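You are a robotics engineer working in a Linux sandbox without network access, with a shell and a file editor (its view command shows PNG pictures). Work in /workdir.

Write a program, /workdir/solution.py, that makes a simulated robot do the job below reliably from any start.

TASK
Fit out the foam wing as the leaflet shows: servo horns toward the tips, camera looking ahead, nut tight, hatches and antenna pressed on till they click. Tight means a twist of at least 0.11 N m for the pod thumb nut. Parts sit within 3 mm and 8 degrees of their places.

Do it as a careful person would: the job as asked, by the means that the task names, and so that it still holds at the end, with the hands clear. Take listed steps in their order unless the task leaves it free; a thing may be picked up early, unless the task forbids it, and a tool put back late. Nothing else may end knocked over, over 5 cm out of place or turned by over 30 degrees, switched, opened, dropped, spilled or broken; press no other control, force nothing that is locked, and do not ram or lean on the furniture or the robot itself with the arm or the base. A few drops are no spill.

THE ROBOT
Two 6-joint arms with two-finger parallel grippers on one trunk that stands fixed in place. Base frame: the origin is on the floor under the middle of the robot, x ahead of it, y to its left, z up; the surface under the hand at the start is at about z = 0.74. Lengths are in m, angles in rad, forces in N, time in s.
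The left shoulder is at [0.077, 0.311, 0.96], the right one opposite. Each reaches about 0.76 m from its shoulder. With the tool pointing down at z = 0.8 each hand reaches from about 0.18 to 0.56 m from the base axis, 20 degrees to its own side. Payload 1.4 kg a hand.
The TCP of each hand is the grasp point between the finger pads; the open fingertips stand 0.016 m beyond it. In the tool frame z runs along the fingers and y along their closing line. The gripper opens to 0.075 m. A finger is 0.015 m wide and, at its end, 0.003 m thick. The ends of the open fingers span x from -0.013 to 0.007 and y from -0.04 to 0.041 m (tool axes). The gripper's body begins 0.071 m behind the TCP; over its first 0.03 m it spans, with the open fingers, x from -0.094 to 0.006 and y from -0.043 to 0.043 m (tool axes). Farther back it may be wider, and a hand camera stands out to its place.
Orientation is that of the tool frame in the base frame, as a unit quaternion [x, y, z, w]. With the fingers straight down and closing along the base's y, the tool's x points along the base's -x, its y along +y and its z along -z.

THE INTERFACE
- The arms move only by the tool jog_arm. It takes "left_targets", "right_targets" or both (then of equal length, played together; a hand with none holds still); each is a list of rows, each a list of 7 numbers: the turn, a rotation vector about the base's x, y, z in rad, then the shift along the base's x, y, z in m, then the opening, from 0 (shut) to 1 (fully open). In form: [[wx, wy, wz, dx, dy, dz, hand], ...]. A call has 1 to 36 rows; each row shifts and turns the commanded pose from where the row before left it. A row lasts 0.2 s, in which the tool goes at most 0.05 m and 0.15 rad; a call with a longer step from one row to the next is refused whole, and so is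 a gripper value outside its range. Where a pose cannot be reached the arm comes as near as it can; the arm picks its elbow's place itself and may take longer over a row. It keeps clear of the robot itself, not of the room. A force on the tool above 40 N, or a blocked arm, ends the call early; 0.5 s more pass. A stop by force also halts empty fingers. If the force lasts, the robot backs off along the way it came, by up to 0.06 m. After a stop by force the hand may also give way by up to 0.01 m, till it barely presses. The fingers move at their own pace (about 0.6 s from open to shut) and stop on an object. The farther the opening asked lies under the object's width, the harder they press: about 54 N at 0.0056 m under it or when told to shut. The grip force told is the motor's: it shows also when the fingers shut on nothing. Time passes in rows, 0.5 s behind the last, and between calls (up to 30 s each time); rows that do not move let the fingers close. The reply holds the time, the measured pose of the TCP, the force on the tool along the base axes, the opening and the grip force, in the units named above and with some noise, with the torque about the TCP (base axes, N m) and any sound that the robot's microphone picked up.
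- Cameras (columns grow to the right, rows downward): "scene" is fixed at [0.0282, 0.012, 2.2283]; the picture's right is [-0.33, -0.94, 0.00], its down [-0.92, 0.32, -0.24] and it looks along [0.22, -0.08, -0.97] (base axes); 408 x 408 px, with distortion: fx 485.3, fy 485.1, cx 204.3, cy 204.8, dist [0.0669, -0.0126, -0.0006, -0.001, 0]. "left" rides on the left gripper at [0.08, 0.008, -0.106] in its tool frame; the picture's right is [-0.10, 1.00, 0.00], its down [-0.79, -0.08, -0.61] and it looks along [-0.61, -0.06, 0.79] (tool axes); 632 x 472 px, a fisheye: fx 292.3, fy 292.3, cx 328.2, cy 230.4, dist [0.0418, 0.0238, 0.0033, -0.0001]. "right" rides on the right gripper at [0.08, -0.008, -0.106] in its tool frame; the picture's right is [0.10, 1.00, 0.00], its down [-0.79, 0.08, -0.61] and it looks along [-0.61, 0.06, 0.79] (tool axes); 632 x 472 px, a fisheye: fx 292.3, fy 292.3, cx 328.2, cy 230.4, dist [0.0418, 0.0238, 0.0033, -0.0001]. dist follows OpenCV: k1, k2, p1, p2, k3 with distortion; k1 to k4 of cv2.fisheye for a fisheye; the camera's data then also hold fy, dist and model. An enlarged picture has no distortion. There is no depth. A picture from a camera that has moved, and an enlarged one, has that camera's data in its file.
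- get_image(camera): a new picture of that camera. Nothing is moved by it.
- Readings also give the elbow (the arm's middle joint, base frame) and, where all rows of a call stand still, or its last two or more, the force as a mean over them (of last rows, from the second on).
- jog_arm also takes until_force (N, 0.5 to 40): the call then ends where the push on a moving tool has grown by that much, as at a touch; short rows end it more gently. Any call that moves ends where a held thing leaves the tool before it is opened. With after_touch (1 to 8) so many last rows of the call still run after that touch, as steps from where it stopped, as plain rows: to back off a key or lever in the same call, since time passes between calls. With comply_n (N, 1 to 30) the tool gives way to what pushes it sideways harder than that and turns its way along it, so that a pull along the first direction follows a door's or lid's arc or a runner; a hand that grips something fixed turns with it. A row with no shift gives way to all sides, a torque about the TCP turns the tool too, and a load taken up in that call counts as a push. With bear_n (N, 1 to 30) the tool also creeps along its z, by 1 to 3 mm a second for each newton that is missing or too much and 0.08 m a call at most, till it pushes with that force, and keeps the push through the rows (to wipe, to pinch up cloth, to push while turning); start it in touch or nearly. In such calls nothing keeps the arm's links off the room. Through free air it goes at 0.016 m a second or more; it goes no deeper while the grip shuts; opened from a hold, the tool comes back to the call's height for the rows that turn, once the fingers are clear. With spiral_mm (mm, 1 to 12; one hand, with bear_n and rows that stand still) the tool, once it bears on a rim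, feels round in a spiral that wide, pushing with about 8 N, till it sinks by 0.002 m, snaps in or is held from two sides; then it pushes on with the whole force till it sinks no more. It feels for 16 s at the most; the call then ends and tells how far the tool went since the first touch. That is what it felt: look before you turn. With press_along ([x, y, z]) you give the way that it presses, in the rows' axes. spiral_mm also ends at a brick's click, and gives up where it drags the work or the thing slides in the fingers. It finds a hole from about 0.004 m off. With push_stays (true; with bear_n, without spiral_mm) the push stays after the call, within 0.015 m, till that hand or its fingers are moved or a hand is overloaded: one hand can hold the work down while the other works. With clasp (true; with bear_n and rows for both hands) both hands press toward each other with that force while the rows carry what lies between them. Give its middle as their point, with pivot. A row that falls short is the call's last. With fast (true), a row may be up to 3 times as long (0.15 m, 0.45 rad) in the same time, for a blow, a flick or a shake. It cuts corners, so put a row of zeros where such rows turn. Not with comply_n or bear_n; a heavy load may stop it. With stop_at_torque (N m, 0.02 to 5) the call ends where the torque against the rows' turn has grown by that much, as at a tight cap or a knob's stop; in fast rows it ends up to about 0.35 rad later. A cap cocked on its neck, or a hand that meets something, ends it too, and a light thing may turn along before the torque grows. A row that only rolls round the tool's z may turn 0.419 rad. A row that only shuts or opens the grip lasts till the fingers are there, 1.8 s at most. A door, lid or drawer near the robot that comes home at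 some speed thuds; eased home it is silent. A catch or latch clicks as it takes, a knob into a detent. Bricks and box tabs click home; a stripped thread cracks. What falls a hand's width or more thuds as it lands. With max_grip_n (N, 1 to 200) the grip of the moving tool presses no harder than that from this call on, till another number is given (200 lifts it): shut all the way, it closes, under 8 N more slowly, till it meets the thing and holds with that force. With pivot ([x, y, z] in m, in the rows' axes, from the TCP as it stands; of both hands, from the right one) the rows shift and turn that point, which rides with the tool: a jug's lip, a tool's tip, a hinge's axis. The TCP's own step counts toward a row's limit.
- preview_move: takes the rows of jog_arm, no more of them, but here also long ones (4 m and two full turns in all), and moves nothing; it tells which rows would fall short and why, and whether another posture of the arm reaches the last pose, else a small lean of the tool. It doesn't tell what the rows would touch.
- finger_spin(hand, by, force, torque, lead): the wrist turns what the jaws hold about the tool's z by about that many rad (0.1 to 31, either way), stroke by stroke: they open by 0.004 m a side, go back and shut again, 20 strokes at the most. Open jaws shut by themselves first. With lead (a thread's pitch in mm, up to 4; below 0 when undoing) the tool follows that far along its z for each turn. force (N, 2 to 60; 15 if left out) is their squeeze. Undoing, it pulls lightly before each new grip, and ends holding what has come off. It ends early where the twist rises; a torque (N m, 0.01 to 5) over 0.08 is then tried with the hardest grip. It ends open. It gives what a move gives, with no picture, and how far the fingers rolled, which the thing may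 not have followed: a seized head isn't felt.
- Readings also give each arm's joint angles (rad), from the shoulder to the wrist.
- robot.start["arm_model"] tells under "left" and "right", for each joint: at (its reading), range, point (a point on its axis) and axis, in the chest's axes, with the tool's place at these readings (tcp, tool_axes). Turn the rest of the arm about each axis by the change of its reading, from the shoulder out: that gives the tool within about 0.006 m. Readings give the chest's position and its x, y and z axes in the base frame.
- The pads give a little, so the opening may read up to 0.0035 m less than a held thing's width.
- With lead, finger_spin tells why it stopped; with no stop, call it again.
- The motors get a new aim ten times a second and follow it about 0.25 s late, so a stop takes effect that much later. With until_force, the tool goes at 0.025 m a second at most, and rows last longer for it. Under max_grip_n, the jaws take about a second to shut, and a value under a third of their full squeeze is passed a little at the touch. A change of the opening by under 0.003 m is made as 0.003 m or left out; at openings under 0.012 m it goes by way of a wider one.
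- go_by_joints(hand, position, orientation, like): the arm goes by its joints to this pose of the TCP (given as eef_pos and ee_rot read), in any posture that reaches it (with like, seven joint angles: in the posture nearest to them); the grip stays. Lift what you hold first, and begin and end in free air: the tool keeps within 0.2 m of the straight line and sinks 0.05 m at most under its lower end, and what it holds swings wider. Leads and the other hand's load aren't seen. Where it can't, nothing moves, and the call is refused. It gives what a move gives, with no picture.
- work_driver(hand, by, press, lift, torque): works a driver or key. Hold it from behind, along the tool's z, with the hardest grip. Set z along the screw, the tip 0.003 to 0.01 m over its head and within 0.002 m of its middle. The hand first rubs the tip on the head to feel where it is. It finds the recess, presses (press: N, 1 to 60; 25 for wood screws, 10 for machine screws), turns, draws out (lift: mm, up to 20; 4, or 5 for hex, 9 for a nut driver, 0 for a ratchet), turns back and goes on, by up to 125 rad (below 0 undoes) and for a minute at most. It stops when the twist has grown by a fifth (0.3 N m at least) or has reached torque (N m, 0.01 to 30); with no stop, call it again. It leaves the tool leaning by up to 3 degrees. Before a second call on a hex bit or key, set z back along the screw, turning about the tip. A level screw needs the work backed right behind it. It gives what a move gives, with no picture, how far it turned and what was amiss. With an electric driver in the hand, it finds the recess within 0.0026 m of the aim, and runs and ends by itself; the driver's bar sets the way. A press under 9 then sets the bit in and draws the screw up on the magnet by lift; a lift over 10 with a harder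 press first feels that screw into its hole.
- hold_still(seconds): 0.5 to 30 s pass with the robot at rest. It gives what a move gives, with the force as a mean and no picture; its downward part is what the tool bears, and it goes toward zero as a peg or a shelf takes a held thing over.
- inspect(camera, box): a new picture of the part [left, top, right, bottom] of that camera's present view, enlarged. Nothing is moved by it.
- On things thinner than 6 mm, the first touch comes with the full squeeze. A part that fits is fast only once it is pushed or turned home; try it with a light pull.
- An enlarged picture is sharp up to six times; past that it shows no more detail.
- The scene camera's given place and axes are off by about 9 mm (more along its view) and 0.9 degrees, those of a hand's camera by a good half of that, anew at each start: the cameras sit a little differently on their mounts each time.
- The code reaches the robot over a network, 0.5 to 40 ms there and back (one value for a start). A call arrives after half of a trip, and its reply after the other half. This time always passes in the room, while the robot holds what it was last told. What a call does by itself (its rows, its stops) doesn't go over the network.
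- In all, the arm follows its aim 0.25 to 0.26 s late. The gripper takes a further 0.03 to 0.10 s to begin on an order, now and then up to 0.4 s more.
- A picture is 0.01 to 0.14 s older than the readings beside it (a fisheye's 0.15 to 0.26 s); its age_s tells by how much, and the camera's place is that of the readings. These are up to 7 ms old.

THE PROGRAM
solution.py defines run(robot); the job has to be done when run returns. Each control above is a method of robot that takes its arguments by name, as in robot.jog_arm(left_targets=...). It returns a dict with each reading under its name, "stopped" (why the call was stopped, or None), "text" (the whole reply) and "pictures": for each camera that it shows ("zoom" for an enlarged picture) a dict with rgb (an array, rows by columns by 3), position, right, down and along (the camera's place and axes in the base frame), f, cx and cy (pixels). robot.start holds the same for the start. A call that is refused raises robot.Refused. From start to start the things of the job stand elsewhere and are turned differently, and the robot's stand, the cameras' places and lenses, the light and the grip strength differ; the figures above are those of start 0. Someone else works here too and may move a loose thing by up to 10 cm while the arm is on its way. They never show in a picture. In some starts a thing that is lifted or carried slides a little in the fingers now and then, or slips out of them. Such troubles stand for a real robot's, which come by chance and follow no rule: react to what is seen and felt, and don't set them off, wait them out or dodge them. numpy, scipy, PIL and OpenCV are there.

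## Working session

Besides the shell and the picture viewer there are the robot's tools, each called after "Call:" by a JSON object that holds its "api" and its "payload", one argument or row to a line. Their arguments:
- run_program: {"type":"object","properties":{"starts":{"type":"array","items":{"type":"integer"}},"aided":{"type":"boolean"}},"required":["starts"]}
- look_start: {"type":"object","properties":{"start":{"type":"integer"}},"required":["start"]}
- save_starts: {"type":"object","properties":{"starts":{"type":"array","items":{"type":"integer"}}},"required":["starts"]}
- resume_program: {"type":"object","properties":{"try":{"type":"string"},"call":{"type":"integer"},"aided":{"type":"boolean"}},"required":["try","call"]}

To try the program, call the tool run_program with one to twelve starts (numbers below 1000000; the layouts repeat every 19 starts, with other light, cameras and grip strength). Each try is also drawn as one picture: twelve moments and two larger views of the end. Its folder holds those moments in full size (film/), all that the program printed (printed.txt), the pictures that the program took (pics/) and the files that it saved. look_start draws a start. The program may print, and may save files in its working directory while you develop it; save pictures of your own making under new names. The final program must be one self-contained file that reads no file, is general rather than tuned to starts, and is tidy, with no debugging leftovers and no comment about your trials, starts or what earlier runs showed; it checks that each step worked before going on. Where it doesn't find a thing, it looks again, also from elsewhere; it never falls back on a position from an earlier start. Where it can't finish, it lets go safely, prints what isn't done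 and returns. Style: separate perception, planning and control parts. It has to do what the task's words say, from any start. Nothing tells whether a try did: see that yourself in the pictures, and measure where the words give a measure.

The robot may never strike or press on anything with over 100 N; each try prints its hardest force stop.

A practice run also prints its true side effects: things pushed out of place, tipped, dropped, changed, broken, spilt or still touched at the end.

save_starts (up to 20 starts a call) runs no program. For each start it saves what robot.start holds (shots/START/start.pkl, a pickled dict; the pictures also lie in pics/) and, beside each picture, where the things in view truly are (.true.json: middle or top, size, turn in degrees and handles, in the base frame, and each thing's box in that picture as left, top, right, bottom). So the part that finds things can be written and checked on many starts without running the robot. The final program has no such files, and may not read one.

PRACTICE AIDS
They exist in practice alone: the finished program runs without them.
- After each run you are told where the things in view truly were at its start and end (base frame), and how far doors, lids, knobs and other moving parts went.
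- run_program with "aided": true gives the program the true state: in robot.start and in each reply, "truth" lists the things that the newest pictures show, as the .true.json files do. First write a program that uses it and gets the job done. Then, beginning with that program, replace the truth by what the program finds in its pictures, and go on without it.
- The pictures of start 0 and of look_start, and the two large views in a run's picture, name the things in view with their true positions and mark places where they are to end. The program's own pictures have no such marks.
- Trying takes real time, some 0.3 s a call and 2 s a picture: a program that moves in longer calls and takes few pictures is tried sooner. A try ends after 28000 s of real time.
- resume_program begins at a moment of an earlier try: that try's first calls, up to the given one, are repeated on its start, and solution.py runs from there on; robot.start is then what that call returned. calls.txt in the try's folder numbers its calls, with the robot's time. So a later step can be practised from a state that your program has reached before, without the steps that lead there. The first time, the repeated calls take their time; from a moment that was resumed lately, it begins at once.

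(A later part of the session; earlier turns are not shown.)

```bash
cd /workdir; cat src/k_job.py src/j_arm.py
```

```text
# ======================================================================================
# Control: the job
# ======================================================================================


def focus_on(kind, frame, border=12):
    return apply(frame, kind.shape.middle), kind.shape.extent + border


class Job:
    def __init__(self, rig):
        self.rig, self.arms, self.scene, self.planner = rig, rig.arms, rig.scene, rig.planner
        self.done = []      # the seats that are finished

    # ---- finding things

    def survey(self):
        """Calibrates both hands and finds the wing, the leaflet, the trays and the parts."""
        self.arms["right"].park()
        for arm in self.arms.values():
            arm.other.park()
            self.calibrate(arm)
            self.survey_tray(arm)

    def calibrate(self, arm):
        scene, calibration, hand = self.scene, self.rig.calibration, arm.hand
        for y, swing in ((60, 10), (20, 10), (160, -10), (160, 35)):
            arm.travel(shift(290, SIDE[hand] * y, 960) @ turn(Z, -SIDE[hand] * swing * DEG) @ DOWNWARD)
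            shots = arm.shoot((apply(arm.tool, (-10, 0, 0)), 55))
            calibration.mounts[hand], support = fit_mount([Picture(shot) for shot in shots], scene.nominal_mounts[hand], round(arm.width))
            view = scene.observe(hand, shots, arm.width, [])
            if support > 0.5 and (scene.wing_seen or scene.find_anew(view, "wing")):
                scene.balance[hand] = foam_balance(view, scene.wing)
                if scene.leaflet is None:
                    scene.leaflet, _ = search_leaflet(view, scene.wing)
                return
        raise Trouble(f"the {hand} camera does not find the wing")

    def survey_tray(self, arm):
        scene, name, used = self.scene, TRAYS[arm.hand].name, []
        centre = apply(scene.wing, (0, SIDE[arm.hand] * 340, 0))
        for _ in range(3):
            view = arm.look_at(centre, 310, [(centre + 75 * way * X, 110) for way in (-1, 1)], used)
            used.append(unit(centre - view.camera[:3, 3]))
            if name in self.rig.calibration.known or scene.find_anew(view, name, SIDE[arm.hand]):
                centre = self.rig.calibration.place(name)[:3, 3]
                parts = [part for part in scene.parts if part.kind.tray == arm.hand]
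                scene.search(view, parts, centre)
                if all(part.score > LIKELY for part in parts):
                    return

    def look_around(self, point, distance, radius, used):
        """A new view of a point, by the hand that has it best in reach."""
        arm = min(self.arms.values(), key=lambda arm: np.linalg.norm(point - self.rig.calibration.kinematics[arm.hand].base))
        arm.other.park()
        view = arm.look_at(point, distance, [(point, radius)], used)
        if view is None:
            raise Trouble("there is no place to look from")
        used.append(unit(point - view.camera[:3, 3]))
        return view

    def find(self, part):
        """Looks for a part: near where it was last, then over its tray, then over the whole table."""
        scene, tray = self.scene, self.rig.calibration.place(TRAYS[part.kind.tray].name)[:3, 3]
        places = [(np.r_[part.lost_at[:2], TABLE], 230)] * 2 if part.lost_at is not None else []
        places += [(tray, 290)] * 2 + [(apply(scene.wing, (x, y, 0)), 300) for x in (-40, 130) for y in (130, -130, 380, -380)]
        used = []
        for number, (point, distance) in enumerate(places):
            used = used if number and np.allclose(point, places[number - 1][0]) else []
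            scene.search(self.look_around(point, distance, 0.45 * distance, used), [part], point)
            if part.score > (SURE if number < 2 else LIKELY):
                return
        if not part.lies:
            raise Trouble(f"the {part.name} is not to be found")

    def find_lettering(self, part):
        """Looks at a part from other sides until it is known which way up it lies."""
        used = [-Z]
        for _ in range(4):
            if not part.oriented:
                point, radius = focus_on(part.kind, self.scene.where(part))
                self.scene.locate(self.look_around(point, 170, radius, used), part)
        part.oriented = True

    def find_wing(self):
        used = []
        for _ in range(3):
            view = self.look_around(self.scene.wing[:3, 3], 340, 150, used)
            if self.scene.wing_seen or self.scene.find_anew(view, "wing"):
                return
        raise Trouble("the wing is not to be found")

    # ---- taking a part

    def choose(self, seat):
        """The part for a seat and its next carry."""
        parts = [part for part in self.scene.parts if part.name == seat.kind and part.seat not in self.done]
        for part in parts:
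            if not any(other.lies for other in parts):
                self.find(part)
        plans = []
        for part in sorted((part for part in parts if part.lies), key=lambda part: part.seat is None):
            if all(carry.cost > 2 for carry, _ in plans):
                plans.append((self.planner.plan(part, seat), part))
        carry, part = min(plans, key=lambda pair: pair[0].cost)
        if not carry.take:
            raise Trouble(f"there is no way to bring the {seat.kind} to its place")
        return part, carry

    def approach(self, part, hold):
        """Looks at a part from close by.  Gives the hold as it is to be, or None if it needs a new plan."""
        arm, scene = self.arms[hold.hand], self.scene
        arm.other.park()
        arm.opening = hold.opening
        arm.travel(shift(*35 * way_out(hold.tool)) @ hold.tool @ shift(0, 0, -20))
        view = arm.look(focus_on(part.kind, hold.frame, 20))
        if not (scene.check_seat(view, part) if part.seat else scene.locate(view, part)):
            scene.lose(part, hold.frame[:3, 3])
            scene.search(view, [part], part.lost_at)
            return None
        scene.review(view, part)
        if not part.oriented:
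            self.find_lettering(part)
            return None
        return self.planner.still_fits(part, hold)

    def take(self, part, hold):
        arm, tool = self.arms[hold.hand], hold.tool
        for height, stride in ((16, 20), (6, 6), (0, 4)):
            arm.move(shift(*height * way_out(tool)) @ tool, stride=stride)
        arm.settle(tool, 1.2, 3)
        if gap(arm.tool, tool)[0] > 4:
            raise Trouble(f"the fingers did not get around the {part.name}")
        arm.set_opening(0)
        if not -4 < arm.width - hold.width < 2:
            part.score = 0.0
            raise Trouble(f"the fingers did not close on the {part.name}")
        planned = inv(hold.symmetry @ hold.grasp)
        part.taken_from = None if part.seat else hold.frame
        part.bearer = hold.hand
        part.frame = part.gripped = slipped(planned, slip_between(planned, inv(arm.tool) @ hold.frame))
        part.seat, part.score, arm.grip_width = None, 0.75, hold.width
        arm.rise(45)

    # ---- leaving a part

    def look_at_load(self, arm, part):
        return arm.look(focus_on(part.kind, arm.tool @ part.frame))

    def let_go(self, arm, part, hold):
        self.scene.lay(part, hold.frame @ hold.symmetry)
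        arm.set_opening(hold.opening)
        arm.rise(45, way_out(arm.tool))

    def set_down(self, part, frame=None):
        """Sets a held part down on the table, in the given pose if it can be."""
        arm = self.arms[part.bearer]
        hold = None if frame is None else self.planner.leaving(part, arm.grip_width, frame, self.planner.obstacles())[1]
        for _ in range(3):
            hold = hold or self.planner.put_aside(part, arm.grip_width)
            if hold is None:
                raise Trouble(f"there is no way to set the {part.name} down")
            arm.travel(shift(0, 0, 30) @ hold.tool)
            self.look_at_load(arm, part)
            if hold := self.planner.leaving(part, arm.grip_width, hold.frame, self.planner.obstacles())[1]:
                arm.move(shift(0, 0, 10) @ hold.tool, stride=10)
                arm.move(shift(0, 0, 2) @ hold.tool, stride=4)
                arm.move(shift(0, 0, -1.5) @ hold.tool, stride=2)
                self.let_go(arm, part, hold)
                return
        raise Trouble(f"the {part.name} keeps slipping")

    def hold_for(self, part, seat):
        arm = self.arms[part.bearer]
        _, hold = self.planner.leaving(part, arm.grip_width, self.scene.wing @ seat.frame, self.planner.obstacles(), seat)
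        if hold is None:
            raise Trouble(f"the {part.name} cannot be put in as it is held")
        return hold

    def misfit(self, arm, part, seat):
        """How a held part lies relative to its seat, as a step in the wing's axes."""
        frame = inv(self.scene.wing) @ arm.tool @ part.frame
        home = seat.frame @ nearest_symmetry(part.kind, seat.frame, frame)
        foot = np.r_[0, 0, 0 if frame[2, 2] > 0 else part.kind.shape.high[2]]
        return np.r_[apply(frame, foot) - apply(home, foot), rotvec(frame @ inv(home))]

    def steer(self, arm, part, seat, aim, lean=(0, 0, 0), rows=2):
        """Moves a held part toward a point (x, y, z) off its seat, leaning by a rotation vector."""
        misfit, wing = self.misfit(arm, part, seat), pose(rotation=self.scene.wing[:3, :3])
        righting = (lean - misfit[3:]) * (np.abs(lean - misfit[3:]) * part.kind.shape.extent > 0.25)
        foot = apply(self.scene.wing @ shift(*misfit[:3]) @ seat.frame, (0, 0, 0))
        goal = shift(*foot) @ wing @ from_step(np.r_[aim - misfit[:3], righting]) @ inv(wing) @ shift(*-foot) @ arm.tool
        arm.move(goal, stride=max(gap(goal, arm.tool)[0] / (rows - 0.1), 0.1))
        return self.misfit(arm, part, seat)

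    def lower_in(self, arm, part, seat, corner, depth):
        """Tries to lower a held part into its seat, down to a height over it; gives the height reached."""
        for number, (aim, lean) in enumerate(way_in(seat, corner)):
            at = self.steer(arm, part, seat, aim, lean, 4 if number in (0, 3) else 3)
            if number == 0:
                self.look_at_load(arm, part)
        aside = at[:2] + 0.5 * corner if seat.fit in ("pocket", "slot") else np.zeros(2)
        at = self.steer(arm, part, seat, np.r_[aside, max(seat.rim - 3, depth - 1)], rows=4)
        at = self.steer(arm, part, seat, np.r_[at[:2], depth - 1], rows=3)
        if at[2] > depth + 1 and seat.fit in ("pocket", "slot"):
            at = self.steer(arm, part, seat, np.r_[at[:2] - corner, depth - 1])
        self.rig.calibration.loosen("wing", 1.5, 0.4)
        return at[2]

    def insert(self, part, seat):
        """Brings a held part into its seat until it is caught there, and lets it go."""
        arm, scene = self.arms[part.bearer], self.scene
        hold = self.hold_for(part, seat)
        arm.travel(shift(0, 0, seat.rim + 25 - hold.short) @ hold.tool)
        view = self.look_at_load(arm, part)
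        if not (scene.wing_seen or scene.find_anew(view, "wing")):
            raise Trouble("the wing is not where it was")
        for attempt in range(4):
            hold = self.hold_for(part, seat)
            corner = np.array([(1, 1), (-1, -1), (1, -1), (-1, 1)][attempt % 4])
            if self.lower_in(arm, part, seat, corner, max(hold.short - 3, 0)) < seat.caught - 1.5:
                self.hand_over(arm, part, seat, hold)
                return
            arm.rise(20)
        raise Trouble(f"the {part.name} does not go in")

    def hand_over(self, arm, part, seat, hold):
        self.let_go(arm, part, hold)
        part.bearer, part.frame, part.seat = "wing", seat.frame @ hold.symmetry, seat
        self.rig.calibration.loosen("wing", 1, 0.3)

    def watch_from_side(self, arm, part):
        """Has the other hand's camera measure how a thin part is held."""
        tool, used = arm.tool, []
        point, radius = focus_on(part.kind, tool @ part.frame)
        across = tool[:3, 1] * np.sign(tool[:3, 1] @ (point - self.rig.calibration.kinematics[arm.other.hand].base))
        for _ in range(2):
            view = arm.other.look_at(point, 280, [(point, radius)], used, unit(across - 0.6 * Z))
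            if view is None or self.scene.wing_seen and self.scene.watch_load(view, part, arm.tool):
                break
            used.append(unit(point - view.camera[:3, 3]))
        arm.other.park()

    def secure(self, part, seat):
        arm = min(self.arms.values(), key=lambda arm: gap(arm.tool, self.scene.where(part))[0])
        return self.scene.check_seat(arm.look(focus_on(part.kind, self.scene.where(part))), part)

    # ---- the order of work

    def advance(self, seat):
        """Takes the work on a seat one carry further; tells whether the seat is finished."""
        part, carry = self.choose(seat)
        if hold := self.approach(part, carry.take):
            self.take(part, hold)
            if carry.seat is None:
                self.set_down(part, carry.leave.frame)
            else:
                self.insert(part, carry.seat)
        if part.seat is seat:
            self.secure(part, seat)
        return part.seat is seat

    def recover(self):
        """Frees both hands and lifts them clear."""
        for arm in self.arms.values():
            part = self.scene.load(arm.hand)
            if not part and arm.tool[2, 3] < TABLE + 70:
                arm.set_opening(max(arm.opening, arm.width + 8))
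            if arm.tool[2, 3] < TABLE + 70:
                arm.rise(50)
            if part:
                self.set_down(part)

    def fit(self, seat):
        for _ in range(8):
            try:
                self.recover()
                if self.advance(seat):
                    self.done.append(seat)
                    return True
            except Trouble as trouble:
                self.note(f"{seat.name}: {trouble}")
        return False

    def note(self, text):
        print(text)


def run(robot):
    job = Job(Rig(robot))
    job.survey()
    for seat in SEATS:
        job.fit(seat)
# ======================================================================================
# Control: the arms and their cameras
# ======================================================================================


class Trouble(Exception):
    """A step did not work as planned."""


class Rig:
    """The robot, with what is known of it and of the scene."""

    def __init__(self, robot):
        self.robot, self.reply = robot, robot.start
        chest = np.array(robot.start["chest position"])
        kinematics = {hand: Kinematics(robot.start["arm_model"][hand], chest) for hand in HANDS}
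        mounts = {hand: inv(tool_pose(robot.start, hand)) @ camera_pose(robot.start["pictures"][hand]) for hand in HANDS}
        self.calibration = Calibration(kinematics, dict(mounts), ["wing"] + [tray.name for tray in TRAYS.values()])
        self.scene = Scene(self.calibration, mounts)
        self.planner = Planner(self.scene)
        self.arms = {hand: Arm(self, hand, Picture(robot.start["pictures"][hand])) for hand in HANDS}

    def call(self, control, **arguments):
        try:
            reply = getattr(self.robot, control)(**arguments)
        except self.robot.Refused as refusal:
            raise Trouble(f"{control} was refused: {refusal}") from refusal
        if "left_eef_pos" in reply:
            self.reply = reply
        return reply


class Arm:
    """One arm.  Poses are true ones; the calibration turns them into what the motors read."""
    ROW_SHIFT, ROW_TURN, MOST_ROWS = 45.0, 0.14, 36

    def __init__(self, rig, hand, lens):
        self.rig, self.hand, self.lens = rig, hand, lens
        self.opening = FULL_OPENING     # as last asked for
        self.grip_width = 0.0           # of what the fingers hold

    @property
    def other(self):
        return next(arm for arm in self.rig.arms.values() if arm is not self)

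    @property
    def read(self):
        return tool_pose(self.rig.reply, self.hand)

    @property
    def tool(self):
        return self.rig.calibration.tool(self.hand, self.read)

    @property
    def width(self):
        return 1000 * self.rig.reply[f"{self.hand}_gripper_width"]

    @property
    def force(self):
        return np.array(self.rig.reply[f"{self.hand}_contact_force"])

    def as_obstacles(self):
        part = self.rig.scene.load(self.hand)
        load = [(part.kind.shape, self.tool @ part.frame)] if part else []
        return arm_obstacles(self.rig.calibration.kinematics[self.hand], self.tool, self.width) + load

    def jog(self, steps, **options):
        """Sends steps (shift, rotation vector) as rows; tells why they were stopped, if they were."""
        rows = [[*map(float, step[3:]), *(float(value) / 1000 for value in step[:3]), self.opening / FULL_OPENING] for step in steps]
        for first in range(0, len(rows), self.MOST_ROWS):
            reply = self.rig.call("jog_arm", **{f"{self.hand}_targets": rows[first:first + self.MOST_ROWS]}, **options)
            self.mind_load()
            if reply["stopped"]:
                return reply["stopped"]
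        return None

    def mind_load(self):
        part = self.rig.scene.load(self.hand)
        if part and self.width < max(0.4 * self.grip_width, self.grip_width - 12):
            self.rig.scene.lose(part, self.tool[:3, 3])
            raise Trouble(f"the {part.name} slipped out of the fingers")

    def steps_through(self, tools, stride=ROW_SHIFT):
        """Even steps from where the arm is through a list of poses."""
        reads = np.array([self.read, *self.rig.calibration.reading(self.hand, np.array(tools))])
        turns = Rotation.from_matrix(reads[:, :3, :3])
        effort = np.maximum(np.linalg.norm(np.diff(reads[:, :3, 3], axis=0), axis=1) / stride,
                            (turns[1:] * turns[:-1].inv()).magnitude() / self.ROW_TURN)
        along = np.r_[0, np.cumsum(effort + 1e-6)]
        marks = np.linspace(0, along[-1], math.ceil(along[-1]) + 1)
        places, turns = np.c_[[np.interp(marks, along, column) for column in reads[:, :3, 3].T]].T, Slerp(along, turns)(marks)
        return np.c_[np.diff(places, axis=0), (turns[1:] * turns[:-1].inv()).as_rotvec()]

    def move(self, *tools, stride=ROW_SHIFT, **options):
        return self.jog(self.steps_through(tools, stride), **options)

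    def settle(self, tool, tolerance, tries=3):
        """Corrects the arm's place until the fingertips are within a tolerance of where they should be."""
        for _ in range(tries):
            distance, angle = gap(self.tool @ shift(0, 0, TIP), tool @ shift(0, 0, TIP))
            if distance < tolerance and angle < 0.02 * tolerance:
                break
            self.move(tool)

    def route(self, goal):
        return self.rig.planner.route(self.hand, self.tool, goal, max(self.width, self.opening), self.other.as_obstacles())

    def travel(self, goal):
        """Goes to a pose by a route that is clear of everything."""
        if max(gap(self.tool, goal) * np.array([1, 100])) < 4:
            return
        route = self.route(goal)
        if route is None:
            raise Trouble(f"there is no free way for the {self.hand} arm")
        stopped = self.move(*route)
        if stopped or max(gap(self.tool, goal) * np.array([1, 100])) > 25:
            raise Trouble(f"the {self.hand} arm did not arrive: {stopped or 'it fell short'}")

    def park(self):
        if gap(self.tool, goal := self.rig.planner.parking(self.hand))[0] > 20:
            self.travel(goal)

    def set_opening(self, opening, **options):
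        self.opening = float(np.clip(opening, 0, FULL_OPENING))
        self.jog([np.zeros(6)], **options)

    def bear(self, force, seconds=1.6, **options):
        """Presses straight down; tells whether something clicked."""
        self.jog([np.zeros(6)] * round(seconds / 0.2), bear_n=force, press_along=[0, 0, -1], **options)
        return "click" in self.rig.reply["text"]

    def shoot(self, *focuses):
        """A picture, and an enlarged one of each (point, radius)."""
        time.sleep(0.35)        # pictures are older than the readings
        shots = [self.rig.call("get_image", camera=self.hand)["pictures"][self.hand]]
        back = inv(self.rig.calibration.camera(self.hand, self.read))
        for point, radius in focuses:
            local = apply(back, point)
            if self.lens.holds(local):
                half = int(np.clip(radius / self.lens.pixel_size(local), 53, 200))
                centre = np.clip(self.lens.project(local), half, self.lens.size - half).astype(int)
                box = [*(centre - half).tolist(), *(centre + half).tolist()]
                shots.insert(0, self.rig.call("inspect", camera=self.hand, box=box)["pictures"]["zoom"])
        return shots

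    def look(self, *focuses):
        return self.rig.scene.observe(self.hand, self.shoot(*focuses), self.width, self.other.as_obstacles())

    def look_at(self, point, distance, focuses, used=(), along=-Z):
        """Goes to where the camera sees a point well and looks; gives None if there is no such place."""
        others = self.other.as_obstacles()
        choices = [self.rig.planner.viewpoint(self.hand, point, distance * farther, others, used, along) + (farther,)
                   for farther in (1, 1.25, 1.6, 2)]
        for _, tool, _ in sorted(choices, key=lambda choice: choice[0] + 2.5 * choice[2]):
            if tool is not None and self.route(tool) is not None:
                self.travel(tool)
                return self.look(*focuses)
        return None

    def rise(self, height, way=Z):
        self.move(shift(*height * way) @ self.tool, stride=15)
```

```bash
cd /workdir; cat src/i_plan.py
```

```text
# ======================================================================================
# Planning: grasps, ways to bring a part to its seat, routes and viewpoints
# ======================================================================================

RAISES = np.array([0, 4, 9, 16, 26, 40.0])      # heights over a grasp at which the hand must be free
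LEAST_ROOM = 1.2
CRUISE_ROOM = 25.0
LEAST_MARGIN = 0.07
CORNER_DEPTH = 4.0      # how much deeper than its middle a part's lowest corner goes into a pocket


@dataclass
class Grasps:
    """Poses of the tool in a part's frame that share their orientation, each with a cost."""
    tools: np.ndarray
    costs: np.ndarray
    width: float


def grasps_toward(kind, grip, closing, approach):
    """Grasps of a pair of faces from one direction, at several places and depths."""
    rotation = np.array([np.cross(closing, approach), closing, approach]).T
    size = np.array(grip.high, float) - grip.low
    narrow = np.sort(np.delete(size, grip.axis))[0]
    spans = [[low + length / 2] if axis == grip.axis else np.arange(low + 0.25, low + length, 0.5)
             for axis, (low, length) in enumerate(zip(grip.low, size))]
    face = np.stack(np.meshgrid(*spans), -1).reshape(-1, 3) @ rotation
    sections, spare = np.array(FINGER_SECTIONS)[::-1].T, max(np.ptp(face[:, 0]) - 11, 0) / 2
    tools, costs = [], []
    for aside in np.linspace(-spare, spare, 2 * min(math.ceil(spare / 4), 3) + 1) + face[:, 0].mean():
        x = face[:, 0] - aside - 1
        first = face[np.abs(x + 1) < 4, 2].min()
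        for bite in (3, 4.5, 6, 8, 11, 15):
            z = face[:, 2] - first - bite + TIP
            held = face[(z < TIP) & (z > -5) & (x < 5) & (x > np.interp(z, sections[0], sections[1]))]
            depth = min(len(held) / 4 / min(narrow, 12), bite)
            if depth > 2.4:
                lever = np.linalg.norm((held.mean(0) - kind.centre @ rotation)[::2])
                tools.append(pose(rotation @ (aside + 1, face[0, 1], first + bite - TIP), rotation))
                costs.append(0.6 * (5 / depth) ** 2 + lever / kind.shape.extent * 0.5)
    free = kind.shape.clearance(carried(np.array(tools), hand_spheres(size[grip.axis] + 1)[:, :3]).reshape(-1, 3))
    free = (free.reshape(len(tools), -1) - hand_spheres(0)[:, 3]).min(1) > 0
    order = [number for number in np.argsort(costs) if free[number]]
    return Grasps(np.array(tools)[order], np.array(costs)[order], size[grip.axis]) if order else None


@functools.lru_cache(maxsize=None)
def grasp_families(name):
    """All grasps of a kind of part, less those that only repeat another one by its symmetry."""
    kind, families = KINDS[name], []
    for grip, sign, angle in itertools.product(kind.grips, (1, -1), np.arange(24) * 15 * DEG):
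        closing = sign * np.eye(3)[grip.axis]
        approach = turn(closing, angle)[:3, :3] @ np.roll(closing, 1)
        repeats = any(np.allclose((symmetry @ family.tools[0])[:3, 1:3].T, (closing, approach), atol=0.01)
                      for symmetry in kind.symmetries[1:] for family in families)
        if not repeats and (family := grasps_toward(kind, grip, closing, approach)):
            families.append(family)
    return families


def raised(tools, heights, way=Z):
    """The poses moved along a direction by each of the heights; this adds an axis to the stack."""
    result = np.repeat(tools[..., None, :, :], len(heights), -3)
    result[..., :3, 3] += np.outer(heights, way)
    return result


def way_out(tool):
    """The steepest direction in which open fingers slide off a part."""
    return unit(Z - tool[2, 1] * tool[:3, 1])


@dataclass
class Hold:
    """How a hand takes or leaves a part at one place."""
    hand: str
    frame: np.ndarray       # the part's pose
    symmetry: np.ndarray    # the turn of the part that the grasp refers to
    grasp: np.ndarray
    width: float
    opening: float
    short: float = 0.0      # how far over its pose the part is let go

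    @property
    def tool(self):
        return shift(0, 0, self.short) @ self.frame @ self.symmetry @ self.grasp


@dataclass
class Carry:
    """One way of a part: to a seat, or else to a stop on the table."""
    cost: float = np.inf
    take: Hold = None
    leave: Hold = None
    seat: Seat = None


class Site:
    """Rates the grasps with which a hand can take or leave a part in a given pose."""

    def __init__(self, calibration, hand, kind, families, frame, obstacles, taking, seat=None, least_room=LEAST_ROOM):
        self.calibration, self.hand, self.kind, self.families = calibration, hand, kind, families
        self.frame, self.obstacles, self.taking, self.seat, self.least_room = frame, obstacles, taking, seat, least_room
        self.most_tilt = (5 if seat and seat.fit == "thread" else 80) * DEG
        self.rated = {}
        frames = frame @ np.array(kind.symmetries)
        self.bounds = self.reach_cost(frames[:, None] @ np.array([family.tools[0] for family in families]), 0.1)
        self.bound = self.bounds.min(0)

    def reach_cost(self, tools, leniency=0.0):
        margin = self.calibration.margin(self.hand, raised(tools, RAISES[[0, -1]])).min(-1) + leniency
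        tilt, skew_grip = np.arccos(np.clip(-tools[..., 2, 2], -1, 1)), np.abs(tools[..., 2, 1])
        cost = 0.8 * (tilt / (45 * DEG)) ** 2 + 40 * np.maximum(0.3 - margin, 0) ** 2 + 2 * skew_grip
        return np.where((margin > LEAST_MARGIN * self.least_room / LEAST_ROOM) & (skew_grip < 0.6) & (tilt < self.most_tilt), cost, np.inf)

    def options(self, width):
        """The (opening, height of letting go, cost) to choose from."""
        if self.taking:
            return [(max(width + 2 * slack, 12), 0, 0) for slack in (4.5, 2.8)]
        spare = self.seat.caught if self.seat else 0
        return [(max(width + 4, 12), short, 0.5 * short / max(spare, 1)) for short in np.linspace(0, spare, 1 + math.ceil(spare / 1.8))]

    def rate(self, number):
        """For each grasp of a family its cost here and the hold that has this cost."""
        if number not in self.rated:
            family = self.families[number]
            costs, holds = np.full(len(family.tools), np.inf), [None] * len(family.tools)
            for index in np.argsort(self.bounds[:, number])[:8]:
                if self.bounds[index, number] + 0.3 >= costs.min():
                    break
                symmetry = self.kind.symmetries[index]
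                for opening, short, extra in self.options(family.width):
                    tools = shift(0, 0, short) @ self.frame @ symmetry @ family.tools
                    cost = self.reach_cost(tools) + extra
                    cost[cost < costs] += self.room_cost(tools[cost < costs], opening, family.width)
                    for better in np.flatnonzero(cost < costs):
                        costs[better] = cost[better]
                        holds[better] = Hold(self.hand, self.frame, symmetry, family.tools[better], family.width, opening, short)
            self.rated[number] = costs, holds
        return self.rated[number]

    def room_cost(self, tools, opening, width):
        if not len(tools):
            return 0
        kinematics = self.calibration.kinematics[self.hand]
        room = self.obstacles.room_for_arm(kinematics, tools, opening, 4)
        if (free := room > self.least_room).any():
            sweep = raised(tools[free], RAISES[1:], way_out(tools[0]))
            room[free] = np.minimum(room[free], self.obstacles.room_for_arm(kinematics, sweep, opening, 4).min(-1))
        room = np.minimum(room, (opening - width) / 2) if self.taking else room
        return np.where(room > self.least_room, (4 - room) ** 2 / 7, np.inf)

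    def least(self, number):
        return (self.rate(number)[0] + self.families[number].costs).min()


def best_carry(source, target, limit=np.inf):
    """The cheapest carry from one site to another that costs less than `limit`."""
    best = Carry(limit)
    bounds = source.bound + target.bound + [family.costs[0] for family in source.families]
    for number in np.argsort(bounds):
        if bounds[number] >= best.cost:
            break
        if source.least(number) + target.bound[number] < best.cost:
            (take_costs, takes), (leave_costs, leaves) = source.rate(number), target.rate(number)
            costs = take_costs + leave_costs + source.families[number].costs
            if costs.min() < best.cost:
                best = Carry(costs.min(), takes[costs.argmin()], leaves[costs.argmin()], target.seat)
    return best if best.take else Carry()


def cheapest(carries):
    return min(carries, key=lambda carry: carry.cost, default=Carry())


def way_in(seat, corner):
    """The (offset from the seat, lean) through which a part comes to the mouth of its seat.  Into a
    pocket it dips with one corner, which is then pushed into the pocket's corner; over a slot it is
    swept until one end drops in."""
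    half = KINDS[seat.kind].shape.solids[0].high[:2]
    if seat.fit == "pocket":
        dip = np.minimum((CORNER_DEPTH / 2 - corner * np.array(seat.rise) / 2) / (half - 1), 15 * DEG)
        offsets = [(-2 * corner, 9), (-2 * corner, 4), (-2 * corner, 1.5), (2 * corner, 1)]
    elif seat.fit == "slot":
        along = np.array([seat.kind == "fin", seat.kind == "spar"])
        dip, lead = 3 * DEG * along, -corner * np.where(along, 4, 2)
        offsets = [(lead, 9), (lead, 3), (lead, -0.5), (3 * corner, -3)]
    else:
        dip, offsets = (0, 0), [(np.zeros(2), height) for height in (9, 4, 1.5)]
    lean = np.r_[-corner[1] * dip[1], corner[0] * dip[0], 0]
    return [(np.r_[aside, seat.rim + height], lean) for aside, height in offsets]


class Planner:
    """Chooses hands, grasps, stops and routes for the scene as it is known."""
    DETOUR = 2.5        # what setting a part down on the way costs

    def __init__(self, scene):
        self.scene, self.calibration = scene, scene.calibration

    def obstacles(self, *left_out, wing=None):
        return Obstacles(self.scene.furniture(wing) + self.scene.lying(*left_out, wing=wing))

    def sites(self, part, frame, obstacles, taking, seat=None):
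        return [Site(self.calibration, hand, part.kind, grasp_families(part.name), frame, obstacles, taking, seat) for hand in HANDS]

    def plan(self, part, seat):
        """The first carry of the cheapest way to bring a lying part to its seat."""
        obstacles = self.obstacles(part)
        sources = self.sites(part, self.scene.where(part), obstacles, True)
        targets = self.sites(part, self.scene.wing @ seat.frame, obstacles, False, seat)
        best = cheapest(map(best_carry, sources, targets))
        if best.cost > 2 * self.DETOUR:
            best = cheapest([best, self.by_way_of_stop(part, seat, sources, targets, best.cost - self.DETOUR)])
        return best

    def still_fits(self, part, hold):
        """A planned hold, moved to where the part has now been seen; None if the fingers have no room there."""
        frame = self.scene.where(part)
        frame = frame @ nearest_symmetry(part.kind, frame, hold.frame)
        moved = Hold(hold.hand, frame, hold.symmetry, hold.grasp, hold.width, hold.opening)
        sweep = raised(moved.tool, RAISES, way_out(moved.tool))
        room = self.obstacles(part).room_for_arm(self.calibration.kinematics[hold.hand], sweep, hold.opening, 4).min()
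        distance, angle = gap(frame, hold.frame)
        reached = self.calibration.margin(hold.hand, moved.tool) > LEAST_MARGIN / 2
        return moved if distance < 15 and angle < 12 * DEG and reached and room > LEAST_ROOM / 3 else None

    def leaving(self, part, width, frame, obstacles, seat=None):
        """The (cost, hold) with which a part, as it is now held, can be left in a pose."""
        family = Grasps(inv(part.frame)[None], np.zeros(1), width)
        costs, holds = Site(self.calibration, part.bearer, part.kind, [family], frame, obstacles, False, seat, -0.5).rate(0)
        return costs[0], holds[0]

    def put_aside(self, part, width):
        """A hold with which a part, as it is now held, can be set down somewhere; or None."""
        obstacles = self.obstacles()
        stops = self.table_stops(part, obstacles, 3) + ([] if part.taken_from is None else [(part.taken_from, 0.6)])
        choices = [self.leaving(part, width, frame, obstacles) + (extra,) for frame, extra in stops]
        return min(choices, key=lambda choice: choice[0] + 3 * choice[2], default=(0, None))[1]

    def table_stops(self, part, obstacles, count):
        """Poses in which a part can be set down on the table, each with a cost."""
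        kind = part.kind
        stops = [(kind.resting(down, angle * DEG, *spot), 0 if down[2] < -0.99 else 0.5)
                 for spot in self.free_spots(part, obstacles)[:count] for down in kind.rests[part.name == "fin":]
                 for angle in np.arange(0, 360 / (kind.turns if abs(down[2]) > 0.99 else 1), 22.5)]
        return [stop for stop in stops if obstacles.room(apply(stop[0], kind.shape.skin) * (1, 1, 0) + (TABLE + 6) * Z, 0, 5) > 4.9]

    def free_spots(self, part, obstacles):
        """Places on the table between the things, where both arms reach well."""
        corners = np.vstack([apply(frame, shape.corners) for shape, frame in self.scene.furniture() if shape is not SHELF])
        hull = ConvexHull(corners[corners[:, 2] < TABLE + 30, :2]).equations
        spots = table_grid(TABLE + 0.0, 15).reshape(-1, 3)
        spots = spots[(spots[:, :2] @ hull[:, :2].T + hull[:, 2]).max(1) < 10]
        radius = min(np.linalg.norm((part.kind.shape.corners - part.kind.spot)[:, :2], axis=1).max(), 30) + 12
        rings = np.vstack([circle(0, 0, 6, share * radius, 16) for share in (0.3, 0.65, 1)])
        spots = spots[obstacles.room(spots[:, None] + rings, 0, 5) > 4.9]
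        reach = np.max([np.linalg.norm(spots - kinematics.base, axis=1) for kinematics in self.calibration.kinematics.values()], 0)
        chosen = []
        for spot in spots[np.argsort(reach + 3 * np.maximum(270 - spots[:, 0], 0))]:
            if len(chosen) < 8 and all(np.linalg.norm(spot - other) > 55 for other in chosen):
                chosen.append(spot)
        return chosen

    def by_way_of_stop(self, part, seat, sources, targets, limit):
        """A carry to a stop from which one more carry leads to the seat.  A fin, which does not stand
        by itself, can stop in the other fin's socket."""
        obstacles = self.obstacles(part)
        stops = [(frame, extra + 3 * (part.name == "fin"), None) for frame, extra in self.table_stops(part, obstacles, 8)]
        stops += [(self.scene.wing @ other.frame, 0, other) for other in SEATS if other.kind == part.name == "fin"
                  and other is not seat and all(fitted.seat is not other for fitted in self.scene.parts)]
        least = [[np.array([site.least(number) if bound < 6 else np.inf for number, bound in enumerate(site.bound)])
                  for site in ends] for ends in (sources, targets)]
        ranked = []
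        for frame, extra, socket in stops:
            sites = self.sites(part, frame, obstacles, False, socket)
            bound = sum(min((costs + site.bound).min() for costs, site in zip(ends, sites)) for ends in least)
            ranked.append((bound + extra, extra, sites))
        best = Carry(limit)
        for bound, extra, sites in sorted(ranked, key=lambda stop: stop[0])[:25]:
            if bound + 0.4 >= best.cost:
                break
            first = cheapest(map(best_carry, sources, sites))
            if first.take:
                onward = zip(self.sites(part, sites[0].frame, obstacles, True), targets)
                first.cost += extra + cheapest(best_carry(*ends, best.cost - first.cost) for ends in onward).cost
                best = cheapest([best, first])
        return Carry(best.cost + self.DETOUR, best.take, best.leave, best.seat) if best.take else Carry()

    def touch(self, point):
        """A hand and a pose of its tool, as upright as can be, whose shut fingertips lie on a point; or None."""
        obstacles, best = self.obstacles(), (np.inf, None)
        for hand, kinematics in self.calibration.kinematics.items():
            bearing = math.atan2(*(point - kinematics.base)[1::-1])
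            turns = list(itertools.product((0, 12, 24, 36, 48), range(-90, 91, 30)))
            tools = np.array([shift(*point) @ turn(Z, bearing) @ turn(Y, -tilt * DEG) @ turn(Z, roll * DEG) @ DOWNWARD @ shift(0, 0, -TIP)
                              for tilt, roll in turns])
            margin = self.calibration.margin(hand, raised(tools, RAISES[[0, -1]])).min(-1)
            room = obstacles.room_for_arm(kinematics, raised(tools, [9.0])[:, 0], 0, 7)
            costs = np.array([(tilt / 24) ** 2 + abs(roll) / 150 for tilt, roll in turns]) + 40 * np.maximum(0.3 - margin, 0) ** 2
            costs = np.where((margin > LEAST_MARGIN) & (room > 5), costs, np.inf)
            best = min(best, (costs.min(), (hand, tools[costs.argmin()])), key=lambda choice: choice[0])
        return best[1]

    def route(self, hand, start, goal, opening, others):
        """Poses that lead a hand and its load from start to goal clear of everything, or None."""
        kinematics, part = self.calibration.kinematics[hand], self.scene.load(hand)
        obstacles, load = self.obstacles().plus(others), part and (part.kind.shape, part.frame)
        ends = kinematics.angles(np.array([start, goal]))
        choices = [ends[:0]]
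        for level in (TABLE + 110, TABLE + 160, TABLE + 220):
            lifted = np.array([shift(0, 0, max(level - end[2, 3], 0)) @ end for end in (start, goal)])
            choices.append(np.clip(kinematics.angles(lifted), *(kinematics.limits + (0.08, -0.08)).T))
        hub = kinematics.angles(shift(*kinematics.base + (340, 0, 0)) @ DOWNWARD)
        hubs = np.where([True, False, False, False, False, True], ends, hub)
        choices += [np.array([choices[2][0], *hubs, choices[2][1]]), hubs]
        best = (-np.inf, None)
        for vias in choices:
            corners = np.vstack([ends[0], vias, ends[1]])
            angles = np.vstack([corners[:1]] + [np.linspace(a, b, math.ceil(np.abs(b - a).max() / 0.05) + 1)[1:]
                                                for a, b in zip(corners, corners[1:])])
            tools = kinematics.tool(angles)
            room = obstacles.room_for_arm(kinematics, tools, opening, CRUISE_ROOM, load)
            along = np.r_[0, np.cumsum(np.linalg.norm(np.diff(tools[:, :3, 3], axis=0), axis=1))]
            needed = np.minimum(min(room[0], 0.6 * room[0]) + 0.15 * along, 0.6 * room[-1] + 0.15 * (along[-1] - along))
            spare = (room - np.minimum(needed, CRUISE_ROOM - 1)).min()
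            if spare >= 0:
                return np.array([*tools[1:-1], goal])
            if room.min() >= min(room[0], room[-1], 6) and spare > best[0]:
                best = spare, np.array([*tools[1:-1], goal])
        return best[1]

    def viewpoint(self, hand, target, distance, others, used=(), along=-Z):
        """A pose from which the hand's camera sees a point, about along the given direction and unlike
        the views used so far."""
        kinematics, mount = self.calibration.kinematics[hand], self.calibration.mounts[hand]
        bearing = math.atan2(*(target - kinematics.base)[1::-1])
        tools, costs = [], []
        for swing, pitch, slant in itertools.product(np.arange(-125, 126, 25), (-80, -60, -40, -20, 0, 15), (20, 40)):
            rotation = (turn(Z, bearing + swing * DEG) @ turn(Y, pitch * DEG) @ DOWNWARD)[:3, :3]
            sight = rotation @ (-math.sin(slant * DEG), 0, math.cos(slant * DEG))
            tools.append(pose(target - distance * sight - rotation @ mount[:3, 3], rotation))
            alike = max((math.exp(-(np.linalg.norm(sight - other) / 0.45) ** 2) for other in used), default=0)
            costs.append(4 * (1 - sight @ along) + abs(swing) / 250 + abs(pitch) / 100 + 3 * alike)
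        tools, part = np.array(tools), self.scene.load(hand)
        room = self.obstacles().plus(others).room_for_arm(kinematics, tools, FULL_OPENING, CRUISE_ROOM,
                                                          part and (part.kind.shape, part.frame))
        costs = np.where((self.calibration.margin(hand, tools) > 0.1) & (room >= CRUISE_ROOM), costs, np.inf)
        return (costs.min(), tools[costs.argmin()]) if np.isfinite(costs.min()) else (np.inf, None)

    def parking(self, hand):
        """Where a hand waits, out of the other's way."""
        return shift(*self.calibration.kinematics[hand].base) @ turn(Z, SIDE[hand] * 45 * DEG) @ shift(290, 0, 0) @ DOWNWARD
```

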